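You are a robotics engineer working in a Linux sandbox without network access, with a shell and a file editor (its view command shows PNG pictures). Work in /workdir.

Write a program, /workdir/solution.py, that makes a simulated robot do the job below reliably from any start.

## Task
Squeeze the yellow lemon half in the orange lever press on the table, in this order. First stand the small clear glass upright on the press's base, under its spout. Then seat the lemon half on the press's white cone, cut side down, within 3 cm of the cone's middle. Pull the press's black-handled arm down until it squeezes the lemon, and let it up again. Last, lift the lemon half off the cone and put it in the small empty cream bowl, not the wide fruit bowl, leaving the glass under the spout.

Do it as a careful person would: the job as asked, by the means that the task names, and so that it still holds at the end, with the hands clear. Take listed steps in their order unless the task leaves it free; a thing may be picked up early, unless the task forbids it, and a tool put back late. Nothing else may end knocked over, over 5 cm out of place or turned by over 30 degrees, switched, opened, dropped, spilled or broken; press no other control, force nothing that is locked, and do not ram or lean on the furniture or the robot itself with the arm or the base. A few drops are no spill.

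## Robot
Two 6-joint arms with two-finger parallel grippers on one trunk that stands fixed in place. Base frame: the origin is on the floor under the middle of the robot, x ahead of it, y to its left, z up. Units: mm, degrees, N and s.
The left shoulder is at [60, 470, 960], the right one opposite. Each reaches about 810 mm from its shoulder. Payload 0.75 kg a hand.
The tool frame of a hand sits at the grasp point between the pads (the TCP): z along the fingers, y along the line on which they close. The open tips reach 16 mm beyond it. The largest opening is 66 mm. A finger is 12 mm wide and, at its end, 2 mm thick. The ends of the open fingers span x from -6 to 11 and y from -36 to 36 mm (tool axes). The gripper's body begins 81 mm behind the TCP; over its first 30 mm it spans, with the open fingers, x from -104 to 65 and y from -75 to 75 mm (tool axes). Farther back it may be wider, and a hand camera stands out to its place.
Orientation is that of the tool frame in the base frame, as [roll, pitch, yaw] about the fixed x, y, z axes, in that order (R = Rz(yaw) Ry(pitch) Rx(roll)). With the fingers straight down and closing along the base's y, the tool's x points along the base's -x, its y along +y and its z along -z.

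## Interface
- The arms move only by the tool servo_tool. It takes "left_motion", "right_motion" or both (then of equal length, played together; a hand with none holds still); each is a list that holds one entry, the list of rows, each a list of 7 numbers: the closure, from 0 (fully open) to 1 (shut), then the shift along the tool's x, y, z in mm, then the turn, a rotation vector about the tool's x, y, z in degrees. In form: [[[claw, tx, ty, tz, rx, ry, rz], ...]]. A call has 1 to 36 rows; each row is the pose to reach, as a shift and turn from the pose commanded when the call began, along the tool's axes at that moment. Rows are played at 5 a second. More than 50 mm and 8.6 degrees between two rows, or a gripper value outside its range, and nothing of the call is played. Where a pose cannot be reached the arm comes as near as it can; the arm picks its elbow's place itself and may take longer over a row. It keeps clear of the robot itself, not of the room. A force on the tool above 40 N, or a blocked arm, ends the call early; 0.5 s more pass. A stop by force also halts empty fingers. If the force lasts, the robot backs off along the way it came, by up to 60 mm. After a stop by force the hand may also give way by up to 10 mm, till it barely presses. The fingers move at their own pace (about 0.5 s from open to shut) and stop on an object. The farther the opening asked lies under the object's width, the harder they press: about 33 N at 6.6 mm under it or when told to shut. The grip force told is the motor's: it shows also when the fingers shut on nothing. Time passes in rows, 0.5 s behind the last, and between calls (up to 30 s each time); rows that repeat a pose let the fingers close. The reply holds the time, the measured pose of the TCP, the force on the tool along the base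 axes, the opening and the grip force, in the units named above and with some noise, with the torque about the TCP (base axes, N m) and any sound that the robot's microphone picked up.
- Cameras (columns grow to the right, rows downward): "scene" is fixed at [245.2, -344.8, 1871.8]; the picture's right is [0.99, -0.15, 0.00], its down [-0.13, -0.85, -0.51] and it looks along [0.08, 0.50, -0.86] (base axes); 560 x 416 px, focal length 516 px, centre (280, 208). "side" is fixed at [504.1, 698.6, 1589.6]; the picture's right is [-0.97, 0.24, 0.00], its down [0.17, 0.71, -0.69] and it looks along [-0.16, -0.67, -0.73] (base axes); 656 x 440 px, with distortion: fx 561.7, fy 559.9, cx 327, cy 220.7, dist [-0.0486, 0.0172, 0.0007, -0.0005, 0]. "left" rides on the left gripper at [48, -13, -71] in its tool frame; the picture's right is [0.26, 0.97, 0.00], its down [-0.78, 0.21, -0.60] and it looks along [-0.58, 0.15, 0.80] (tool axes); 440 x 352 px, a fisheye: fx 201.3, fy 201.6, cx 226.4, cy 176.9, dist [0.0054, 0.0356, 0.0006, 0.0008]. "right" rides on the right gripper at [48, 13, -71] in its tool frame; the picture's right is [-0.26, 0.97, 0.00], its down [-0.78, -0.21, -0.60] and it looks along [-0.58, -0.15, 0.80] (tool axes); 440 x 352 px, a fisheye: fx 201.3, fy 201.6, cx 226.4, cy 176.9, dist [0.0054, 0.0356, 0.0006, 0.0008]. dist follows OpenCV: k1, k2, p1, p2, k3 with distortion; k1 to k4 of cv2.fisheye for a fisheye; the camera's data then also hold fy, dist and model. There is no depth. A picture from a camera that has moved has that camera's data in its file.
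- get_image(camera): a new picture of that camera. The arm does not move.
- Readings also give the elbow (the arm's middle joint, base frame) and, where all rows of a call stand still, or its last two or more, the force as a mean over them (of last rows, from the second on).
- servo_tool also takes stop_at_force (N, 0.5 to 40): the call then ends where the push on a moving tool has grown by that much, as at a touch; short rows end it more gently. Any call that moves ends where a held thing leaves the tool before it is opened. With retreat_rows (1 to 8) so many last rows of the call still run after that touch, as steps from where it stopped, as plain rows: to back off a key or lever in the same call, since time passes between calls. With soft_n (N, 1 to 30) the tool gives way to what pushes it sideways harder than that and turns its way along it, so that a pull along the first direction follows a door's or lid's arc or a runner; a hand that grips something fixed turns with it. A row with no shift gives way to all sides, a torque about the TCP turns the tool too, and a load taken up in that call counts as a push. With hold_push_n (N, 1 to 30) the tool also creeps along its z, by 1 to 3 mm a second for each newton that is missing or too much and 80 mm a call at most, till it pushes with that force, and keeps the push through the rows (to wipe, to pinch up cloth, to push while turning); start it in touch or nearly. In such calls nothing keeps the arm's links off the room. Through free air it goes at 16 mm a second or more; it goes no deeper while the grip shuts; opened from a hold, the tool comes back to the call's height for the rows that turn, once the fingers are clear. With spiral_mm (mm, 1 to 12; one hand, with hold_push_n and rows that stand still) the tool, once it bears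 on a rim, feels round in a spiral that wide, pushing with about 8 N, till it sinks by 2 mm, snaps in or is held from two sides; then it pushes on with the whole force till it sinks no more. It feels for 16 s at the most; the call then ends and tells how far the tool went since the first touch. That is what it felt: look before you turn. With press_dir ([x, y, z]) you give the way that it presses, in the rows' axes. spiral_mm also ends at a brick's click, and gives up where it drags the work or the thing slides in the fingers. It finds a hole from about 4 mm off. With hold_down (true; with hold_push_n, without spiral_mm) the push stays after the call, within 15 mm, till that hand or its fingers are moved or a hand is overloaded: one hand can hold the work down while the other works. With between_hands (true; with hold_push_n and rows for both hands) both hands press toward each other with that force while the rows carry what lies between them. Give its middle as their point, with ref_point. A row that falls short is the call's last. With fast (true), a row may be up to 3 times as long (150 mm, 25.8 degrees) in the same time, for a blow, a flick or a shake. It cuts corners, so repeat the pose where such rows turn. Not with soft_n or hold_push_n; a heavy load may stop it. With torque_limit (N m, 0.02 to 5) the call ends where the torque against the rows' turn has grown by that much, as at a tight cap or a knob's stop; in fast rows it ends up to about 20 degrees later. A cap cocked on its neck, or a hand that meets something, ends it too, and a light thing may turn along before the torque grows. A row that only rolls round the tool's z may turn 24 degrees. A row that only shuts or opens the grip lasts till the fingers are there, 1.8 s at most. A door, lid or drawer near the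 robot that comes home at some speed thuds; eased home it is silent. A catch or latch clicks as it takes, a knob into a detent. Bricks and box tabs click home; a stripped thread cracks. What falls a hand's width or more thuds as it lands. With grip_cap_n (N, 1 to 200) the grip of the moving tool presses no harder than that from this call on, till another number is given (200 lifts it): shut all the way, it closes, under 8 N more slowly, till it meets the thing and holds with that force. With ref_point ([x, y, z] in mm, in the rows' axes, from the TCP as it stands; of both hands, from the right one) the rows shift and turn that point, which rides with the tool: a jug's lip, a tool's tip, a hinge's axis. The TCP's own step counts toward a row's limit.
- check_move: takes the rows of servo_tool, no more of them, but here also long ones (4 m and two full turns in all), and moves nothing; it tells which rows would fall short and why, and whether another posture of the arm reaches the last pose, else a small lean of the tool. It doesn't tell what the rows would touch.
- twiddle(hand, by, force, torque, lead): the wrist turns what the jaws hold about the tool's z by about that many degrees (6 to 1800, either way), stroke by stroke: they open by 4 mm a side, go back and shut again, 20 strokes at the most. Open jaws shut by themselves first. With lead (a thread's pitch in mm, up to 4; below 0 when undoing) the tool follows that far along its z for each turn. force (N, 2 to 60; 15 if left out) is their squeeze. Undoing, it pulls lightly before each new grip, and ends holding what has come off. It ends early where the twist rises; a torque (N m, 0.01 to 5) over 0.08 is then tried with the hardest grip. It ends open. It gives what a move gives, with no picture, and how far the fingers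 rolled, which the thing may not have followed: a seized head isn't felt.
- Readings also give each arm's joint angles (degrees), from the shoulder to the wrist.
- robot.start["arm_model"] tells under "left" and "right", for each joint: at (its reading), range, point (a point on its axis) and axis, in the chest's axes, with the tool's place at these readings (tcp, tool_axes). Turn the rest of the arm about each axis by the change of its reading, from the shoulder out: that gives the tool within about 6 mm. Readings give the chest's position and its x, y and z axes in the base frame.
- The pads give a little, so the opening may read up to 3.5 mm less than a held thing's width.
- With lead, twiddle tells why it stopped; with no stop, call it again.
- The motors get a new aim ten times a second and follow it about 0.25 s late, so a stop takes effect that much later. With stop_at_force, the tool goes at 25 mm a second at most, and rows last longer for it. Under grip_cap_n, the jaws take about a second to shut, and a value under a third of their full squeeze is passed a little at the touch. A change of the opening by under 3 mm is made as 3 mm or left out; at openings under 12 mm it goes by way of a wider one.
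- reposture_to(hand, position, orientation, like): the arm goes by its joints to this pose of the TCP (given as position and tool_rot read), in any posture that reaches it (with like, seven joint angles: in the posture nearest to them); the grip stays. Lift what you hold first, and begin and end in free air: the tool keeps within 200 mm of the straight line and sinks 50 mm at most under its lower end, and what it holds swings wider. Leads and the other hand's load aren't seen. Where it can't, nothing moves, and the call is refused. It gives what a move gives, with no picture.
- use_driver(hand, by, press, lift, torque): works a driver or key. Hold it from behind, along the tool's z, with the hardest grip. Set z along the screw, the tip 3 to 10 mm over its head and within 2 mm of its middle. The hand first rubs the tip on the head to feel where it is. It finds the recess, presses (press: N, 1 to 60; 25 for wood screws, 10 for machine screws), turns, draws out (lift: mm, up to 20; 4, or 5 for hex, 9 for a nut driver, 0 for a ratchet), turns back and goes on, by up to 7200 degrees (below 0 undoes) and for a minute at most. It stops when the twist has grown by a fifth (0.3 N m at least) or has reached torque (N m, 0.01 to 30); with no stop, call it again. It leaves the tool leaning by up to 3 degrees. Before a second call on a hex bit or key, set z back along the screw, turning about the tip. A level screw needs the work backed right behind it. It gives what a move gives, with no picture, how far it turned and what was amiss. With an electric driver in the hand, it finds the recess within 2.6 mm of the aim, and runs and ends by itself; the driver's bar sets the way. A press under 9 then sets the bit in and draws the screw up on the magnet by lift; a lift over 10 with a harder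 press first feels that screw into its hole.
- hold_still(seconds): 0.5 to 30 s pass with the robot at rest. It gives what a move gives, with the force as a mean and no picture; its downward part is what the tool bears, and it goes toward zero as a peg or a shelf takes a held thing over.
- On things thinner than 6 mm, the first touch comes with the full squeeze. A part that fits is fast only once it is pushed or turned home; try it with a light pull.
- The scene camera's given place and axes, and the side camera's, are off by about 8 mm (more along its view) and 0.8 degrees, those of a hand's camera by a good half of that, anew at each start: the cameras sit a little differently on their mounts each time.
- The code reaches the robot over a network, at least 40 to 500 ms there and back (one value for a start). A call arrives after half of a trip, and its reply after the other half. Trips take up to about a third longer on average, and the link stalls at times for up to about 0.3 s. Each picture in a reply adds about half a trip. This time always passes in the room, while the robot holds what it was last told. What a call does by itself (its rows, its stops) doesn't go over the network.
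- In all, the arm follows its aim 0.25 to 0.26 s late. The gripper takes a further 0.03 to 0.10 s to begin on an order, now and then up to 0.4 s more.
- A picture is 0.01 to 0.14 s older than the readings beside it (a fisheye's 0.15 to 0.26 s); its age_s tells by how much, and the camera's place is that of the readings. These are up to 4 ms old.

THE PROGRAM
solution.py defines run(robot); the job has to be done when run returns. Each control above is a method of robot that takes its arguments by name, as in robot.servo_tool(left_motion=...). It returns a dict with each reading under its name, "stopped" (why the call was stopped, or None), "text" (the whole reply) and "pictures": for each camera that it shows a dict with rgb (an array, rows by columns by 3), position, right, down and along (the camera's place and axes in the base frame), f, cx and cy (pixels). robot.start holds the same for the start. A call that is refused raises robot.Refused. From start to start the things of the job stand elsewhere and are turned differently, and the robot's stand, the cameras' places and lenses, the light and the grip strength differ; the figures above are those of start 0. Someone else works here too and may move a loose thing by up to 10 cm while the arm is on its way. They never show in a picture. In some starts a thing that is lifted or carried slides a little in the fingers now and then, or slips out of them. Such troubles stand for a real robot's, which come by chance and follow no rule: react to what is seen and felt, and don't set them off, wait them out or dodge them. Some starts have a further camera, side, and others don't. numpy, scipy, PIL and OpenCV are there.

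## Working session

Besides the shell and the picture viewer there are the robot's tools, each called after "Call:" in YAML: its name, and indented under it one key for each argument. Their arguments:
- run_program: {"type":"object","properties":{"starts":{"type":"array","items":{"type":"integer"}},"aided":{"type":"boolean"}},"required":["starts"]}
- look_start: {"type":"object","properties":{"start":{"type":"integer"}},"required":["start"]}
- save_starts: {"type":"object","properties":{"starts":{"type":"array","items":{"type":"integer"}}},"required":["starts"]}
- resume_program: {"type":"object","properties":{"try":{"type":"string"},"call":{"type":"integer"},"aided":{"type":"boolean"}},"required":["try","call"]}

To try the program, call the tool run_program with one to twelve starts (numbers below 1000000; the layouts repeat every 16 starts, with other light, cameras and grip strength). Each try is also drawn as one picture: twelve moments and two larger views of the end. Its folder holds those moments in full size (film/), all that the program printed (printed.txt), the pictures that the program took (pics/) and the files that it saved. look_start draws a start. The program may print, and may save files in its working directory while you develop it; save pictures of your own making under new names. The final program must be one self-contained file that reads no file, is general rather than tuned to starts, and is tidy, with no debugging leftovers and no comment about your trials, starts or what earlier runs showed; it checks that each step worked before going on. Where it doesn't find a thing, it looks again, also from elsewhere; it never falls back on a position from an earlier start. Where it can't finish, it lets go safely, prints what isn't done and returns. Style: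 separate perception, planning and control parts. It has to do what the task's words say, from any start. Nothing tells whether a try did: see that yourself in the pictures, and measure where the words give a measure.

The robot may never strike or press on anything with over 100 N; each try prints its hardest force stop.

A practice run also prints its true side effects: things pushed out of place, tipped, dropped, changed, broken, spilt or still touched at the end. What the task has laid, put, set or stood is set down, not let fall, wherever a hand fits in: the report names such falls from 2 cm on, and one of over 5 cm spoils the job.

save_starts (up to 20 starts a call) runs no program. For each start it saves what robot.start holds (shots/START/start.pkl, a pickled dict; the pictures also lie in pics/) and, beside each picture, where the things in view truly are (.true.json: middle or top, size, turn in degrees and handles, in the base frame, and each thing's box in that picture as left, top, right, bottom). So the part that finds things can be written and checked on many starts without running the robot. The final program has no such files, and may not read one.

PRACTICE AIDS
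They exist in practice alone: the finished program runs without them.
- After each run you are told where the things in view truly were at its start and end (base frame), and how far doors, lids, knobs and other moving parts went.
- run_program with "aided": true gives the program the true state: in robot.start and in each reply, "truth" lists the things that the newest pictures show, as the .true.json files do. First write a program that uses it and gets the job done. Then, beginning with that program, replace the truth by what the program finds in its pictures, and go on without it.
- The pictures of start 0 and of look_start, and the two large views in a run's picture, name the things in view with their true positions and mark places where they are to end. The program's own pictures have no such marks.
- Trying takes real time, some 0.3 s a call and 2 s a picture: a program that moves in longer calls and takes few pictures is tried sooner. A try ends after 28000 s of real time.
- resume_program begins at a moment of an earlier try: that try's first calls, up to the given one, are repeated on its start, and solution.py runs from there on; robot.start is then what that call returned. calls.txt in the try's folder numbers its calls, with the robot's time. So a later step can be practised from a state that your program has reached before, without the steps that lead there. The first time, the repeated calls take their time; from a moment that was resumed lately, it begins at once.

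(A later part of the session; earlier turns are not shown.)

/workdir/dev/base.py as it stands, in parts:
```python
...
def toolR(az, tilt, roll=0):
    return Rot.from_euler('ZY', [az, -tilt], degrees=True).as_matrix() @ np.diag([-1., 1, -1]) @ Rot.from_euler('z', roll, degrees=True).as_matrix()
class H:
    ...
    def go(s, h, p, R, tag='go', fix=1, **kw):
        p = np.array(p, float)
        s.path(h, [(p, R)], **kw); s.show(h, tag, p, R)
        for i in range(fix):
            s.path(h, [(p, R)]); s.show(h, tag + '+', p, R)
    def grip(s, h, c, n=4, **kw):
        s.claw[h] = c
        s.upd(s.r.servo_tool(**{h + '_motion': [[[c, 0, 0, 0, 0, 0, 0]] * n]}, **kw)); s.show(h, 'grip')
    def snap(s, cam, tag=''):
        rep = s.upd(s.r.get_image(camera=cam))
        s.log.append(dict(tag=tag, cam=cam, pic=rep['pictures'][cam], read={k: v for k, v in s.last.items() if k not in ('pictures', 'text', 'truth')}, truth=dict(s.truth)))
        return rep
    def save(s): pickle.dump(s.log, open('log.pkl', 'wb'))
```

View /workdir/v/m.png

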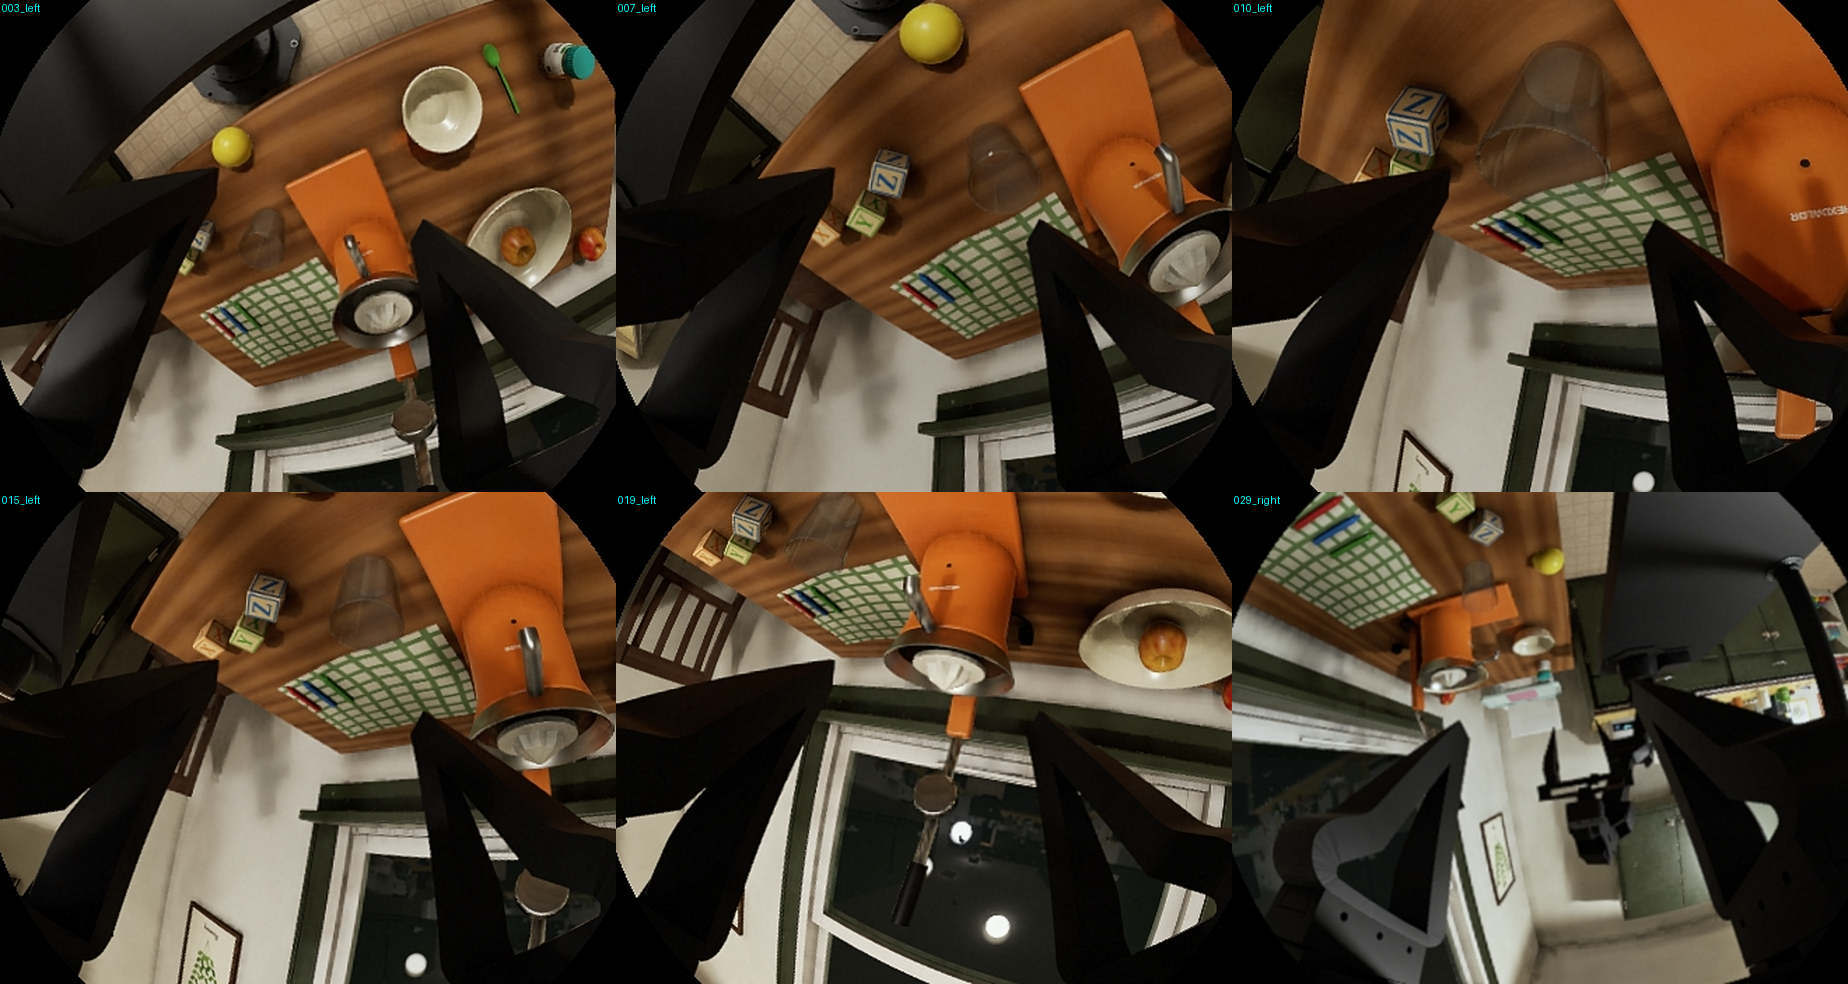

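View /workdir/v/m2.png

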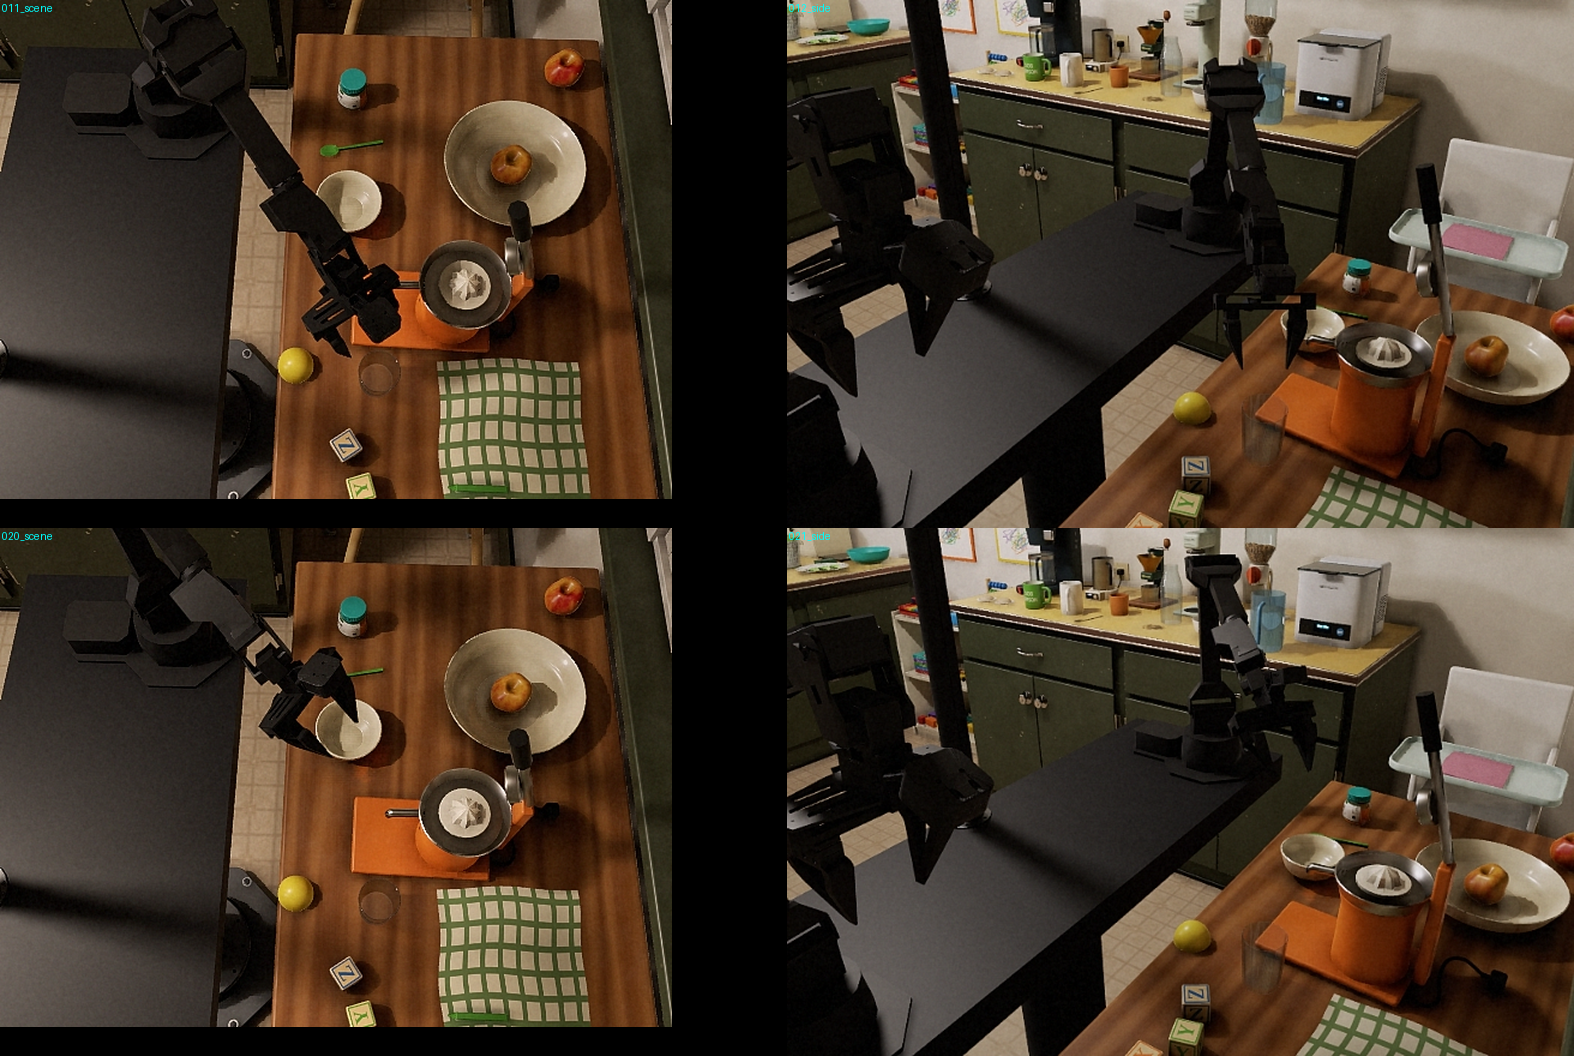

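```bash
cd /workdir; cat > dev/geo.py <<'E'
import numpy as np, cv2, pickle, json, glob
from scipy.spatial.transform import Rotation as Rot
np.set_printoptions(precision=1, suppress=True, linewidth=200)
class Cam:
    def __init__(s, pic):
        s.rgb=pic['rgb']; s.p=np.array(pic['position'],float)
        R=np.array([pic['right'],pic['down'],pic['along']],float).T
        u,_,vt=np.linalg.svd(R); s.R=u@vt
        s.fx=pic['f']; s.fy=pic.get('fy',pic['f']); s.cx=pic['cx']; s.cy=pic['cy']; s.model=pic.get('model'); s.d=np.array(pic.get('dist',[0]*5),float)
    def proj(s,P):
        q=(np.asarray(P,float)-s.p)@s.R
        if s.model=='fisheye':
            r=np.hypot(q[...,0],q[...,1])+1e-9; t=np.arctan2(r,q[...,2]); t2=t*t; k=s.d
            m=t*(1+t2*(k[0]+t2*(k[1]+t2*(k[2]+t2*k[3]))))/r
            x,y=q[...,0]*m,q[...,1]*m
        else:
            x,y=q[...,0]/q[...,2],q[...,1]/q[...,2]; k=s.d; r2=x*x+y*y; m=1+r2*(k[0]+r2*(k[1]+r2*k[4]))
            x,y=x*m+2*k[2]*x*y+k[3]*(r2+2*x*x), y*m+k[2]*(r2+2*y*y)+2*k[3]*x*y
        return np.stack([s.fx*x+s.cx,s.fy*y+s.cy],-1)
    def ray(s,uv):
        uv=np.asarray(uv,float); x=(uv[...,0]-s.cx)/s.fx; y=(uv[...,1]-s.cy)/s.fy; k=s.d
        if s.model=='fisheye':
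            rd=np.hypot(x,y)+1e-9; t=rd.copy()
            for _ in range(20):
                t2=t*t; t=0.5*t+0.5*rd/(1+t2*(k[0]+t2*(k[1]+t2*(k[2]+t2*k[3]))))
            q=np.stack([x/rd*np.sin(t),y/rd*np.sin(t),np.cos(t)],-1)
        else:
            a,b=x.copy(),y.copy()
            for _ in range(10):
                r2=a*a+b*b; m=1+r2*(k[0]+r2*(k[1]+r2*k[4]))
                a,b=(x-2*k[2]*a*b-k[3]*(r2+2*a*a))/m,(y-k[2]*(r2+2*b*b)-2*k[3]*a*b)/m
            q=np.stack([a,b,np.ones_like(a)],-1); q/=np.linalg.norm(q,axis=-1,keepdims=True)
        return q@s.R.T
    def onz(s,uv,z):
        d=s.ray(uv); return s.p+d*((z-s.p[2])/d[...,2])[...,None]
def circ(c,r,z,n=48):
    a=np.linspace(0,2*np.pi,n+1); return np.c_[c[0]+r*np.cos(a),c[1]+r*np.sin(a),np.full(n+1,z,float)]
def seg(a,b,n=12): return np.linspace(a,b,n)
def press_truth(T):
    pv=np.array(T['citrus press arm']['pivot'][:2]); st=np.array(T['juice spout stand']['top'][:2])
    u=(pv-st)/np.linalg.norm(pv-st); return (pv-82*u+st+117*u)/2, np.arctan2(u[1],u[0])
def toW(P,c,a):
    P=np.asarray(P,float); R=Rot.from_euler('z',a).as_matrix(); return P@R.T+[c[0],c[1],0]
def start(s):
    st=pickle.load(open(f'/workdir/shots/{s}/start.pkl','rb')); T={}
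    for f in glob.glob(f'/workdir/shots/{s}/pics/*.true.json'):
        for t in json.load(open(f))['things']: T[t['name']]=t
    return st,T
def draw(cam,curves,k=2,col=(0,255,255),img=None):
    if img is None: img=cv2.resize(cam.rgb,None,fx=k,fy=k,interpolation=cv2.INTER_CUBIC)
    for c in curves:
        uv=(cam.proj(c)+0.5)*k-0.5
        if np.abs(uv).max()<1e4: cv2.polylines(img,[np.round(uv*16).astype(np.int32)],False,col,1,cv2.LINE_AA,4)
    return img
def tile(ims,cols,out):
    H=max(i.shape[0] for i in ims); W=max(i.shape[1] for i in ims); rows=(len(ims)+cols-1)//cols
    m=np.zeros((H*rows,W*cols,3),np.uint8)
    for k,i in enumerate(ims): m[k//cols*H:k//cols*H+i.shape[0],k%cols*W:k%cols*W+i.shape[1]]=i if i.ndim==3 else i[...,None]
    cv2.imwrite(out,m[...,::-1])
E
cat > dev/t1.py <<'E'
from geo import *
log=pickle.load(open('../runs/002_start3/log.pkl','rb'))
ims=[]
for e in log:
    if e['tag'] not in ('a','b','c','e'): continue
    T=e['truth']; c,a=press_truth(T); cam=Cam(e['pic'])
    B=[[-170,-62,760],[-170,62,760],[62,62,760],[62,-62,760],[-170,-62,760]]
    cur=[seg(B[i],B[i+1]) for i in range(4)]+[circ((0,0),72,925),circ((0,0),40,914),circ((0,0),58,760),seg([82,0,976],[17,0,1178]),seg([82,0,976],[82,0,760]),seg([-117,0,885],[-60,0,890])]
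    cur=[toW(x,c,a) for x in cur]
    g=T['juice glass']['centre']; l=T['lemon half']['centre']; b=T['dessert bowl']['centre']
    cur+=[circ(g,34,835),circ(g,27,745),circ(l,31,745),circ(b,59,796)]
    ims.append(draw(cam,cur))
tile(ims,2,'../v/m.png')
E
cd dev; python3 t1.py
```

```text
(no output)
```

View /workdir/v/m.png

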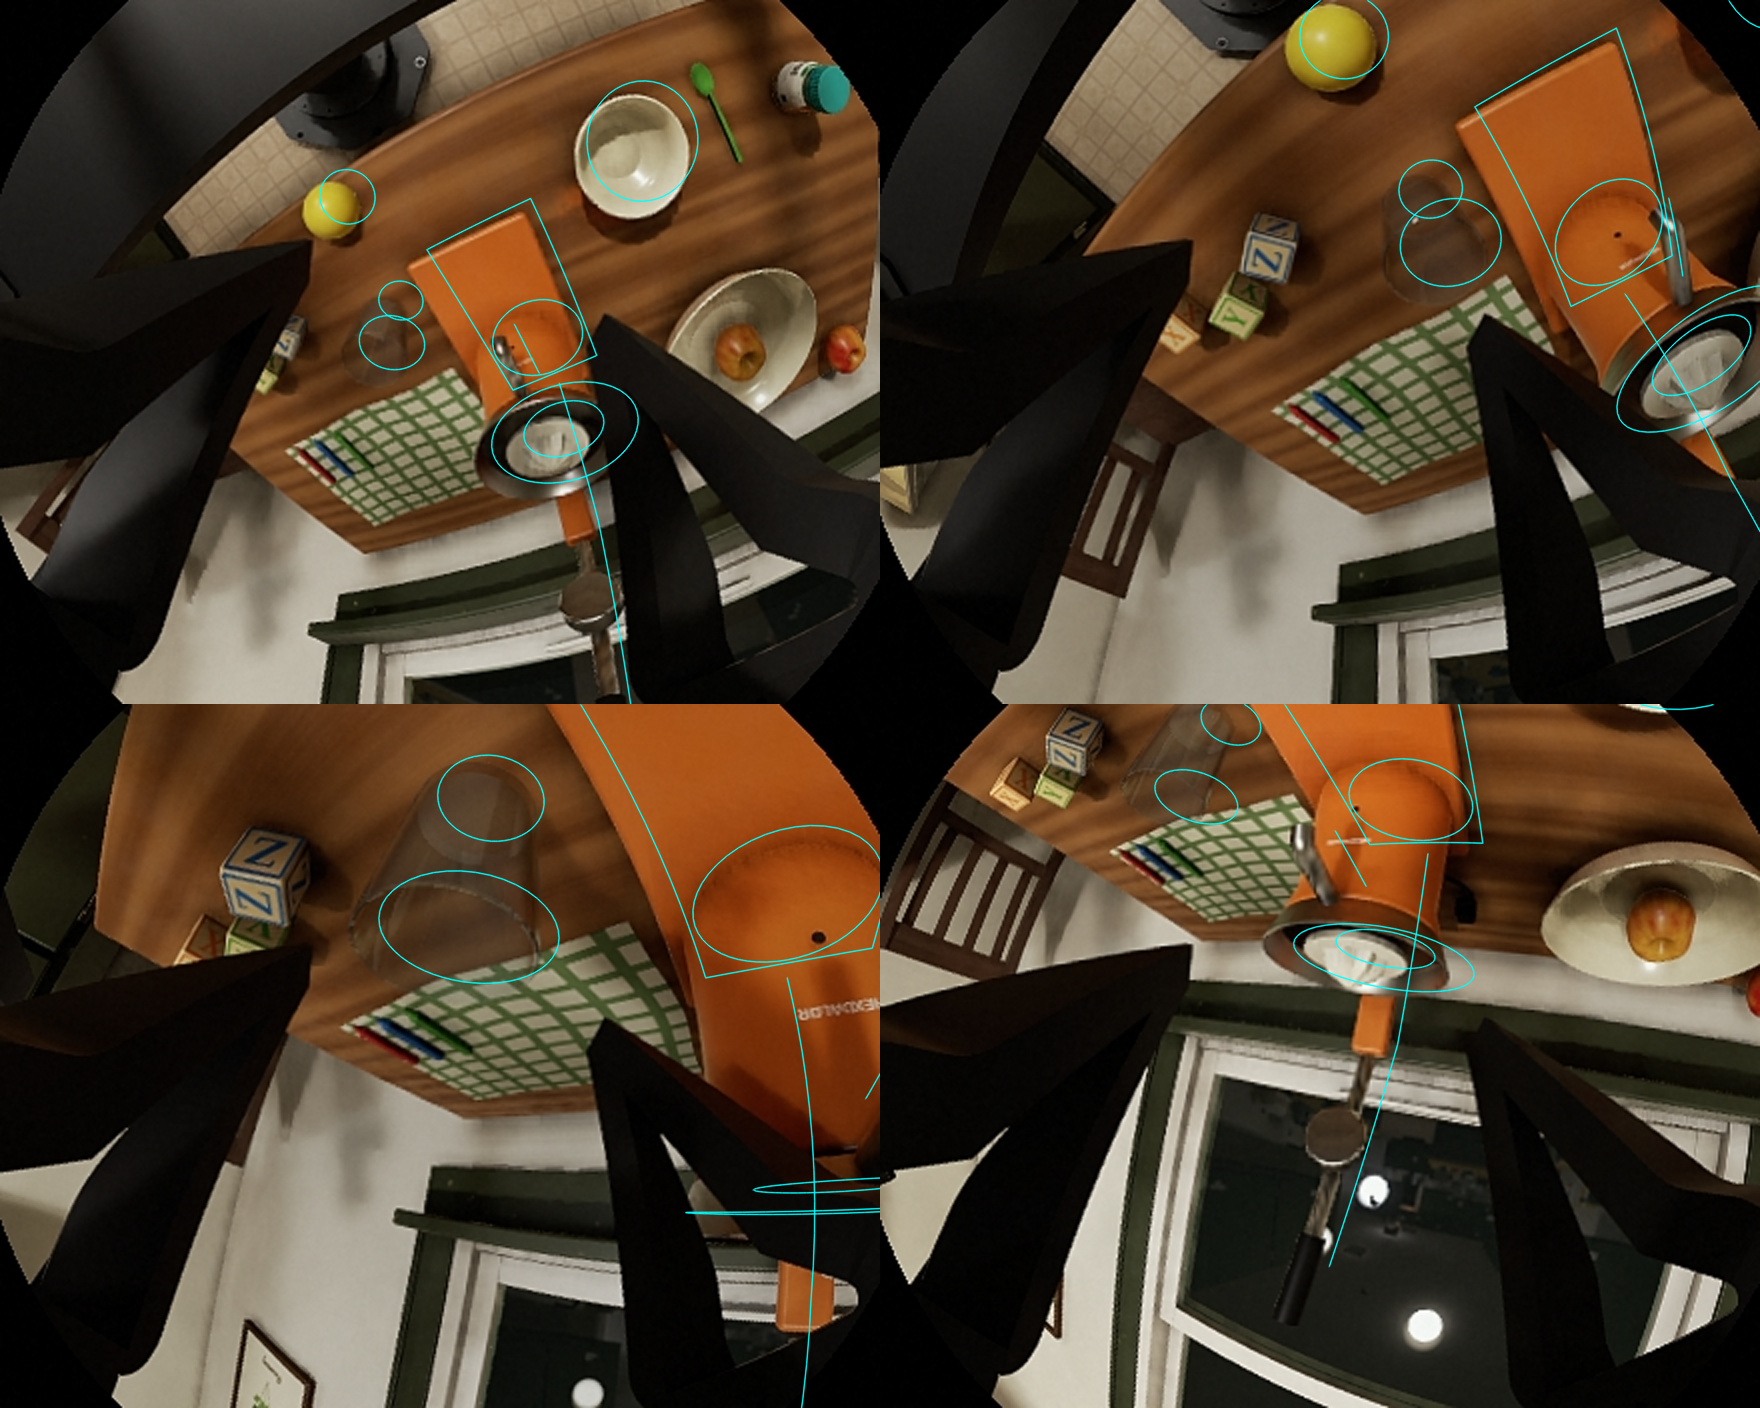

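```bash
cd /workdir; cat > dev/e2.py <<'E'
def run(robot):
    h = H(robot); T = h.truth; L = 'left'
    h.snap('scene', 's')
    pv=np.array(T['citrus press arm']['pivot']); c=pv[:2]-[82,0]
    l=np.array(T['lemon half']['centre']); g=np.array(T['juice glass']['centre'])
    V=[([c[0]-230,c[1]+100,1100],-40,0),([c[0]-230,c[1]-30,1080],-50,10),([c[0]-200,c[1]-100,1000],-55,15),
       ([c[0]-200,c[1]-100,930],-55,30),([c[0]-190,c[1]-20,930],-30,35),([c[0]-190,c[1],950],0,35),([c[0]-170,c[1],1000],0,50),([c[0]-130,c[1],1080],0,50),
       ([c[0]-110,c[1],1180],0,50),([c[0]-100,c[1]+80,1180],-35,50),([c[0]-90,c[1]+80,1060],-40,45),([c[0]-70,c[1]+70,990],-40,50),([c[0]-100,c[1]+150,1000],-55,35),
       ([c[0]-20,c[1]+170,1000],-75,40),([c[0]-20,c[1]+170,920],-80,50),([c[0]-20,c[1]+170,1100],-80,50),([c[0]-150,c[1]+150,1000],-45,20),([c[0]-150,c[1]+150,900],-35,30)]
    for k,(p,az,t) in enumerate(V):
        h.go(L,p,toolR(az,t),fix=0,hold=2); h.snap(L,f'v{k}')
    h.go(L,[380,400,1150],toolR(0,50),fix=0)
    h.go(L,[400,450,1150],toolR(0,20),fix=0)
    for cl in (0,0.3,0.6,1.0):
        h.grip(L,cl); h.snap(L,f'f{cl}')
    h.grip(L,0)
    h.go(L,[300,100,1180],toolR(-55,30),fix=0)
    h.go(L,[260,-50,1200],toolR(-65,60),fix=0)
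    h.go('right', [280, -250, 1230], toolR(70, 50),fix=0); h.snap('right', 'g0')
    h.go(L,[260,-50,1200],toolR(-65,60,90),fix=0); h.snap('right', 'g1'); h.snap('scene','g1'); h.snap('side','g1')
    h.go(L,[260,-50,1200],toolR(-65,60,0),fix=0); h.snap('scene','g2')
    h.save()
E
cat dev/base.py dev/e2.py > solution.py
```

```text
(no output)
```

Call:
run_program:
  starts: [1,9]
  aided: true

```text
start 1: the program ran to its end; ended at 91 s after 58 calls; force stops 0; side effects: none; picture: runs/003_start1/film.png
truly, at the start (base frame, mm): juice glass middle [481.0, 16.0, 790.0], turned -41.0 degrees; juice spout stand top [423.0, 150.0, 760.0], turned -90.0 degrees; lemon half middle [307.0, -32.0, 763.0], turned -4.0 degrees; citrus press middle [501.0, 150.0, 858.0], turned -90.0 degrees; citrus press arm middle [578.0, 150.0, 1098.0], turned to -0.0 degrees (shut 0.0, open 78.0); dessert bowl middle [385.0, 321.0, 771.0], turned -103.0 degrees; carrot baby food jar lid middle [380.0, 560.0, 808.0], turned -90.0 degrees; carrot baby food jar middle [380.0, 560.0, 778.0], turned -90.0 degrees; toddler spoon middle [380.0, 450.0, 748.0], turned 102.0 degrees
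truly, at the end (base frame, mm): juice glass middle [481.0, 16.0, 790.0], turned -41.0 degrees; juice spout stand top [423.0, 150.0, 760.0], turned -90.0 degrees; lemon half middle [307.0, -32.0, 763.0], turned -4.0 degrees; citrus press middle [501.0, 150.0, 858.0], turned -90.0 degrees; citrus press arm middle [578.0, 150.0, 1098.0], turned to -0.0 degrees (shut 0.0, open 78.0); dessert bowl middle [385.0, 321.0, 771.0], turned -103.0 degrees
truly, parts that move: citrus press arm turns from 0 (shut) to 78 (open) degrees: -0 at the start, -0 to -0 on the way, -0 at the end; reamer cone slides from 0 (shut) to 4 (open) mm: -0 at the start, -0 to -0 on the way, -0 at the end
.0, 89.6, 41.8, 66.7, -86.1] stop=None
go: t=43.1 p=[523.4 318.2 925. ] err [ 3.4 -1.8  5. ] rot [-0.1 -0.4 -0. ] F=[2.0, 1.0, 5.7] w=66.0 gf=0.0 J=[0.1, 24.6, 0.0, 96.4, 57.7, 63.3, -110.0] stop=None
go: t=46.2 p=[ 522.6  321.5 1079.4] err [  2.6   1.5 -20.6] rot [-0.1  2.3 -0.1] F=[-0.6, -0.7, -8.5] w=66.0 gf=0.1 J=[-0.3, 16.5, 0.0, 77.8, 49.9, 81.4, -85.4] stop=None
go: t=49.9 p=[ 392.6  300.9 1005.1] err [2.6 0.9 5.1] rot [ 0.9 -1.   0.1] F=[15.2, -5.6, 3.6] w=66.0 gf=0.1 J=[23.7, -8.2, 0.0, 112.3, 7.2, 56.9, -24.4] stop=None
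go: t=52.9 p=[391.9 298.5 912.2] err [ 1.9 -1.5 12.2] rot [-0.6 -1.5 -0.1] F=[1.1, -1.0, 8.0] w=66.0 gf=0.0 J=[24.6, -5.3, 0.0, 132.7, 14.0, 22.0, -22.2] stop=None
go: t=56.3 p=[ 379.7  397.3 1134.9] err [ -0.3  -2.7 -15.1] rot [ 0.3  1.7 -0.2] F=[2.1, -0.8, -7.2] w=66.0 gf=0.0 J=[23.1, -33.0, 0.0, 118.5, -22.3, 50.8, 29.9] stop=None
go: t=58.2 p=[ 396.1  452.4 1158.8] err [-3.9  2.4  8.8] rot [-0.5 -1.5  0.5] F=[-10.1, 0.4, -10.4] w=66.0 gf=0.0 J=[3.6, -16.1, 0.0, 90.7, -1.1, 83.9, 4.2] stop=None
grip: t=59.9 p=[ 396.5  452.8 1159. ]  F=[-10.4, -0.8, -9.1] w=66.0 gf=0.1 J=[3.5, -15.8, 0.0, 90.3, -1.0, 84.3, 4.1] stop=None
grip: t=62.5 p=[ 396.2  453.  1159.6]  F=[-10.3, -1.4, -10.6] w=46.0 gf=0.0 J=[3.5, -15.8, 0.0, 90.1, -0.9, 84.5, 3.6] stop=None
grip: t=65.1 p=[ 397.   452.6 1158.8]  F=[-3.3, 0.7, -2.5] w=26.0 gf=0.0 J=[3.3, -15.6, 0.0, 90.0, -0.5, 84.6, 3.6] stop=None
grip: t=67.6 p=[ 397.2  452.6 1159. ]  F=[-3.3, 0.3, -1.2] w=0.0 gf=21.6 J=[3.3, -15.5, 0.0, 90.0, -0.5, 84.5, 3.6] stop=None
grip: t=70.4 p=[ 397.4  452.6 1159.3]  F=[-4.4, 0.5, -1.7] w=65.6 gf=0.0 J=[3.3, -15.5, 0.0, 89.9, -0.5, 84.5, 3.6] stop=None
go: t=74.1 p=[ 301.5  101.7 1175.3] err [ 1.5  1.7 -4.7] rot [ 1.2 -0.3  0.4] F=[-8.0, 12.5, -10.2] w=65.6 gf=0.0 J=[57.8, -0.5, 0.0, 73.2, -2.3, 78.2, 2.8] stop=None
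go: t=76.2 p=[ 259.3  -48.6 1201.4] err [-0.7  1.4  1.4] rot [ 0.4 -0.1 -0.2] F=[-1.6, 8.8, -3.2] w=65.6 gf=0.0 J=[70.8, 5.5, 0.0, 75.1, -7.6, 40.2, 8.5] stop=None
go: t=80.2 p=[ 278.4 -251.9 1230.9] err [-1.6 -1.9  0.9] rot [-0.4 -0.5 -0.4] F=[2.1, -0.9, 7.3] w=66.0 gf=0.1 J=[24.7, -30.0, 0.0, 98.4, 33.7, 74.3, -43.4] stop=None
go: t=84.8 p=[ 259.   -52.3 1202.1] err [-1.  -2.3  2.1] rot [-0.7  0.  -0.1] F=[0.0, 1.0, 2.0] w=65.6 gf=0.1 J=[70.9, 5.7, 0.0, 75.1, -7.9, 38.9, -80.8] stop=None
go: t=90.6 p=[ 259.5  -50.9 1197.8] err [-0.5 -0.9 -2.2] rot [ 0.5 -0.4 -0.2] F=[-3.6, 8.0, -4.0] w=65.6 gf=0.0 J=[70.9, 5.8, 0.0, 75.3, -8.1, 39.7, 8.5] stop=None

start 9: the program ran to its end; ended at 68 s after 58 calls; force stops 0; side effects: none; picture: runs/003_start9/film.png
truly, at the start (base frame, mm): juice glass middle [473.0, -101.0, 790.0], turned 103.0 degrees; juice spout stand top [423.0, 100.0, 760.0], turned -90.0 degrees; lemon half middle [313.0, 24.0, 763.0], turned -117.0 degrees; citrus press middle [501.0, 100.0, 858.0], turned -90.0 degrees; citrus press arm middle [578.0, 100.0, 1098.0], turned to -0.0 degrees (shut 0.0, open 78.0); dessert bowl middle [333.0, 290.0, 771.0], turned -86.0 degrees; carrot baby food jar lid middle [380.0, 510.0, 808.0], turned -90.0 degrees; carrot baby food jar middle [380.0, 510.0, 778.0], turned -90.0 degrees; toddler spoon middle [380.0, 400.0, 748.0], turned 102.0 degrees; letter block middle [380.0, -290.0, 765.0], turned 90.0 degrees
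truly, at the end (base frame, mm): juice glass middle [473.0, -101.0, 790.0], turned 103.0 degrees; juice spout stand top [423.0, 100.0, 760.0], turned -90.0 degrees; lemon half middle [313.0, 24.0, 763.0], turned -117.0 degrees; citrus press middle [501.0, 100.0, 858.0], turned -90.0 degrees; citrus press arm middle [578.0, 100.0, 1098.0], turned to -0.0 degrees (shut 0.0, open 78.0); dessert bowl middle [333.0, 290.0, 771.0], turned -86.0 degrees; reamer cone middle [540.0, 100.0, 914.0], slid to -0.0 (shut 0.0, open 4.0)
truly, parts that move: citrus press arm turns from 0 (shut) to 78 (open) degrees: -0 at the start, -0 to -0 on the way, -0 at the end; reamer cone slides from 0 (shut) to 4 (open) mm: -0 at the start, -0 to -0 on the way, -0 at the end; right table drawer slides from 0 (shut) to 260 (open) mm: 0 at the start, 0 to 0 on the way, 0 at the end; left table drawer slides from 0 (shut) to 260 (open) mm: 0 at the start, 0 to 0 on the way, 0 at the end
9.7, 14.8, 0.0, 88.3, 41.2, 62.9, -80.9] stop=None
go: t=30.2 p=[524.7 268.4 923.1] err [ 4.7 -1.6  3.1] rot [ 0.1 -0.6 -0.2] F=[1.1, -1.3, 6.0] w=66.0 gf=0.0 J=[6.7, 25.4, 0.0, 95.4, 59.1, 58.5, -106.5] stop=None
go: t=32.5 p=[ 526.4  269.  1080.3] err [  6.4  -1.  -19.7] rot [0.1 2.5 0.2] F=[-0.5, -0.7, -7.9] w=66.0 gf=0.1 J=[6.5, 17.8, 0.0, 75.5, 49.1, 76.8, -79.7] stop=None
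go: t=35.2 p=[ 387.4  252.4 1004.4] err [-2.6  2.4  4.4] rot [ 0.6 -1.2  0.1] F=[13.9, -7.3, 2.3] w=66.0 gf=0.0 J=[31.9, -5.0, 0.0, 109.0, 3.9, 56.0, -14.9] stop=None
go: t=37.0 p=[393.  248.5 915.7] err [ 3.  -1.5 15.7] rot [-1.2 -1.2 -0.2] F=[1.5, 0.8, 7.0] w=66.0 gf=0.1 J=[32.9, -1.4, 0.0, 127.3, 3.5, 22.6, -5.0] stop=None
go: t=39.9 p=[ 381.   396.3 1134.4] err [  1.   -3.7 -15.6] rot [ 0.7  1.8 -0.1] F=[3.2, -0.6, -8.4] w=66.0 gf=0.0 J=[23.5, -32.6, 0.0, 118.2, -22.9, 51.0, 30.4] stop=None
go: t=41.5 p=[ 394.9  451.7 1156.9] err [-5.1  1.7  6.9] rot [-0.6 -1.8  0.2] F=[-9.2, -0.3, -11.0] w=66.0 gf=0.0 J=[3.7, -16.5, 0.0, 91.4, -0.9, 83.4, 3.8] stop=None
grip: t=42.9 p=[ 395.2  451.8 1157.2]  F=[-10.0, -0.3, -10.3] w=66.0 gf=0.1 J=[3.6, -16.3, 0.0, 91.1, -0.9, 83.7, 3.8] stop=None
grip: t=44.6 p=[ 395.4  452.2 1157.4]  F=[-7.7, 0.3, -7.6] w=45.9 gf=0.0 J=[3.5, -16.3, 0.0, 91.1, -0.9, 83.7, 3.7] stop=None
grip: t=46.3 p=[ 395.5  452.2 1157.8]  F=[-7.2, 0.4, -7.9] w=26.1 gf=0.0 J=[3.5, -16.3, 0.0, 91.0, -0.9, 83.7, 3.7] stop=None
grip: t=48.2 p=[ 395.7  452.2 1158.1]  F=[-8.2, 0.4, -6.8] w=0.0 gf=22.7 J=[3.5, -16.2, 0.0, 90.9, -0.9, 83.8, 3.7] stop=None
grip: t=50.9 p=[ 395.6  452.2 1157.9]  F=[2.7, 0.2, 4.0] w=66.0 gf=0.0 J=[3.6, -16.2, 0.0, 91.0, -0.9, 83.7, 3.7] stop=None
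go: t=54.1 p=[ 300.8  104.8 1178.2] err [ 0.8  4.8 -1.8] rot [0.9 0.1 0.6] F=[-7.5, 11.7, -9.9] w=66.0 gf=0.0 J=[57.4, -0.9, 0.0, 73.1, -1.9, 78.8, 2.9] stop=None
go: t=56.0 p=[ 259.3  -49.7 1205.4] err [-0.7  0.3  5.4] rot [-0.5 -0.3 -0.5] F=[1.6, -1.2, 7.6] w=66.0 gf=0.1 J=[70.7, 5.4, 0.0, 74.9, -7.2, 39.5, 8.1] stop=None
go: t=59.6 p=[ 278.6 -251.9 1229.6] err [-1.4 -1.9 -0.4] rot [-0.5 -0.4 -0.3] F=[2.5, -1.0, 8.3] w=66.0 gf=0.0 J=[24.6, -30.0, 0.0, 98.7, 33.8, 74.3, -43.6] stop=None
go: t=63.4 p=[ 261.2  -53.4 1198.9] err [ 1.2 -3.4 -1.1] rot [ 0.1  0.  -0. ] F=[-1.6, 0.6, 1.9] w=66.0 gf=0.0 J=[70.8, 6.3, 0.0, 74.6, -7.8, 39.6, -81.1] stop=None
go: t=67.7 p=[ 261.2  -53.2 1196.3] err [ 1.2 -3.2 -3.7] rot [ 0.4 -0.1 -0.2] F=[3.2, -8.4, 6.4] w=66.0 gf=0.0 J=[70.7, 6.3, 0.0, 75.0, -7.7, 39.4, 8.5] stop=None
```

```bash
cd /workdir; cat > dev/t2.py <<'E'
from geo import *
import sys
log=pickle.load(open(f'../runs/{sys.argv[1]}/log.pkl','rb'))
k=float(sys.argv[3]); tags=sys.argv[4:]
ims=[]
for e in log:
    if any(e['tag']==t or (t.endswith('*') and e['tag'].startswith(t[:-1])) for t in tags):
        im=cv2.resize(e['pic']['rgb'],None,fx=k,fy=k,interpolation=cv2.INTER_CUBIC if k>1 else cv2.INTER_AREA)
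        cv2.putText(im,e['tag'],(2,12),0,0.45,(0,255,255)); ims.append(im)
tile(ims,int(sys.argv[2]),'../v/m.png')
E
cd dev; python3 t2.py 003_start1 4 1.0 v1 v2 v3 v4 v5 v6 v7 v8 v9 v10 v11 v12 v13 v14 v15 v16; cp ../v/m.png ../v/m2.png; python3 t2.py 003_start1 3 1.2 'f*' g0 g1
```

```text
(no output)
```

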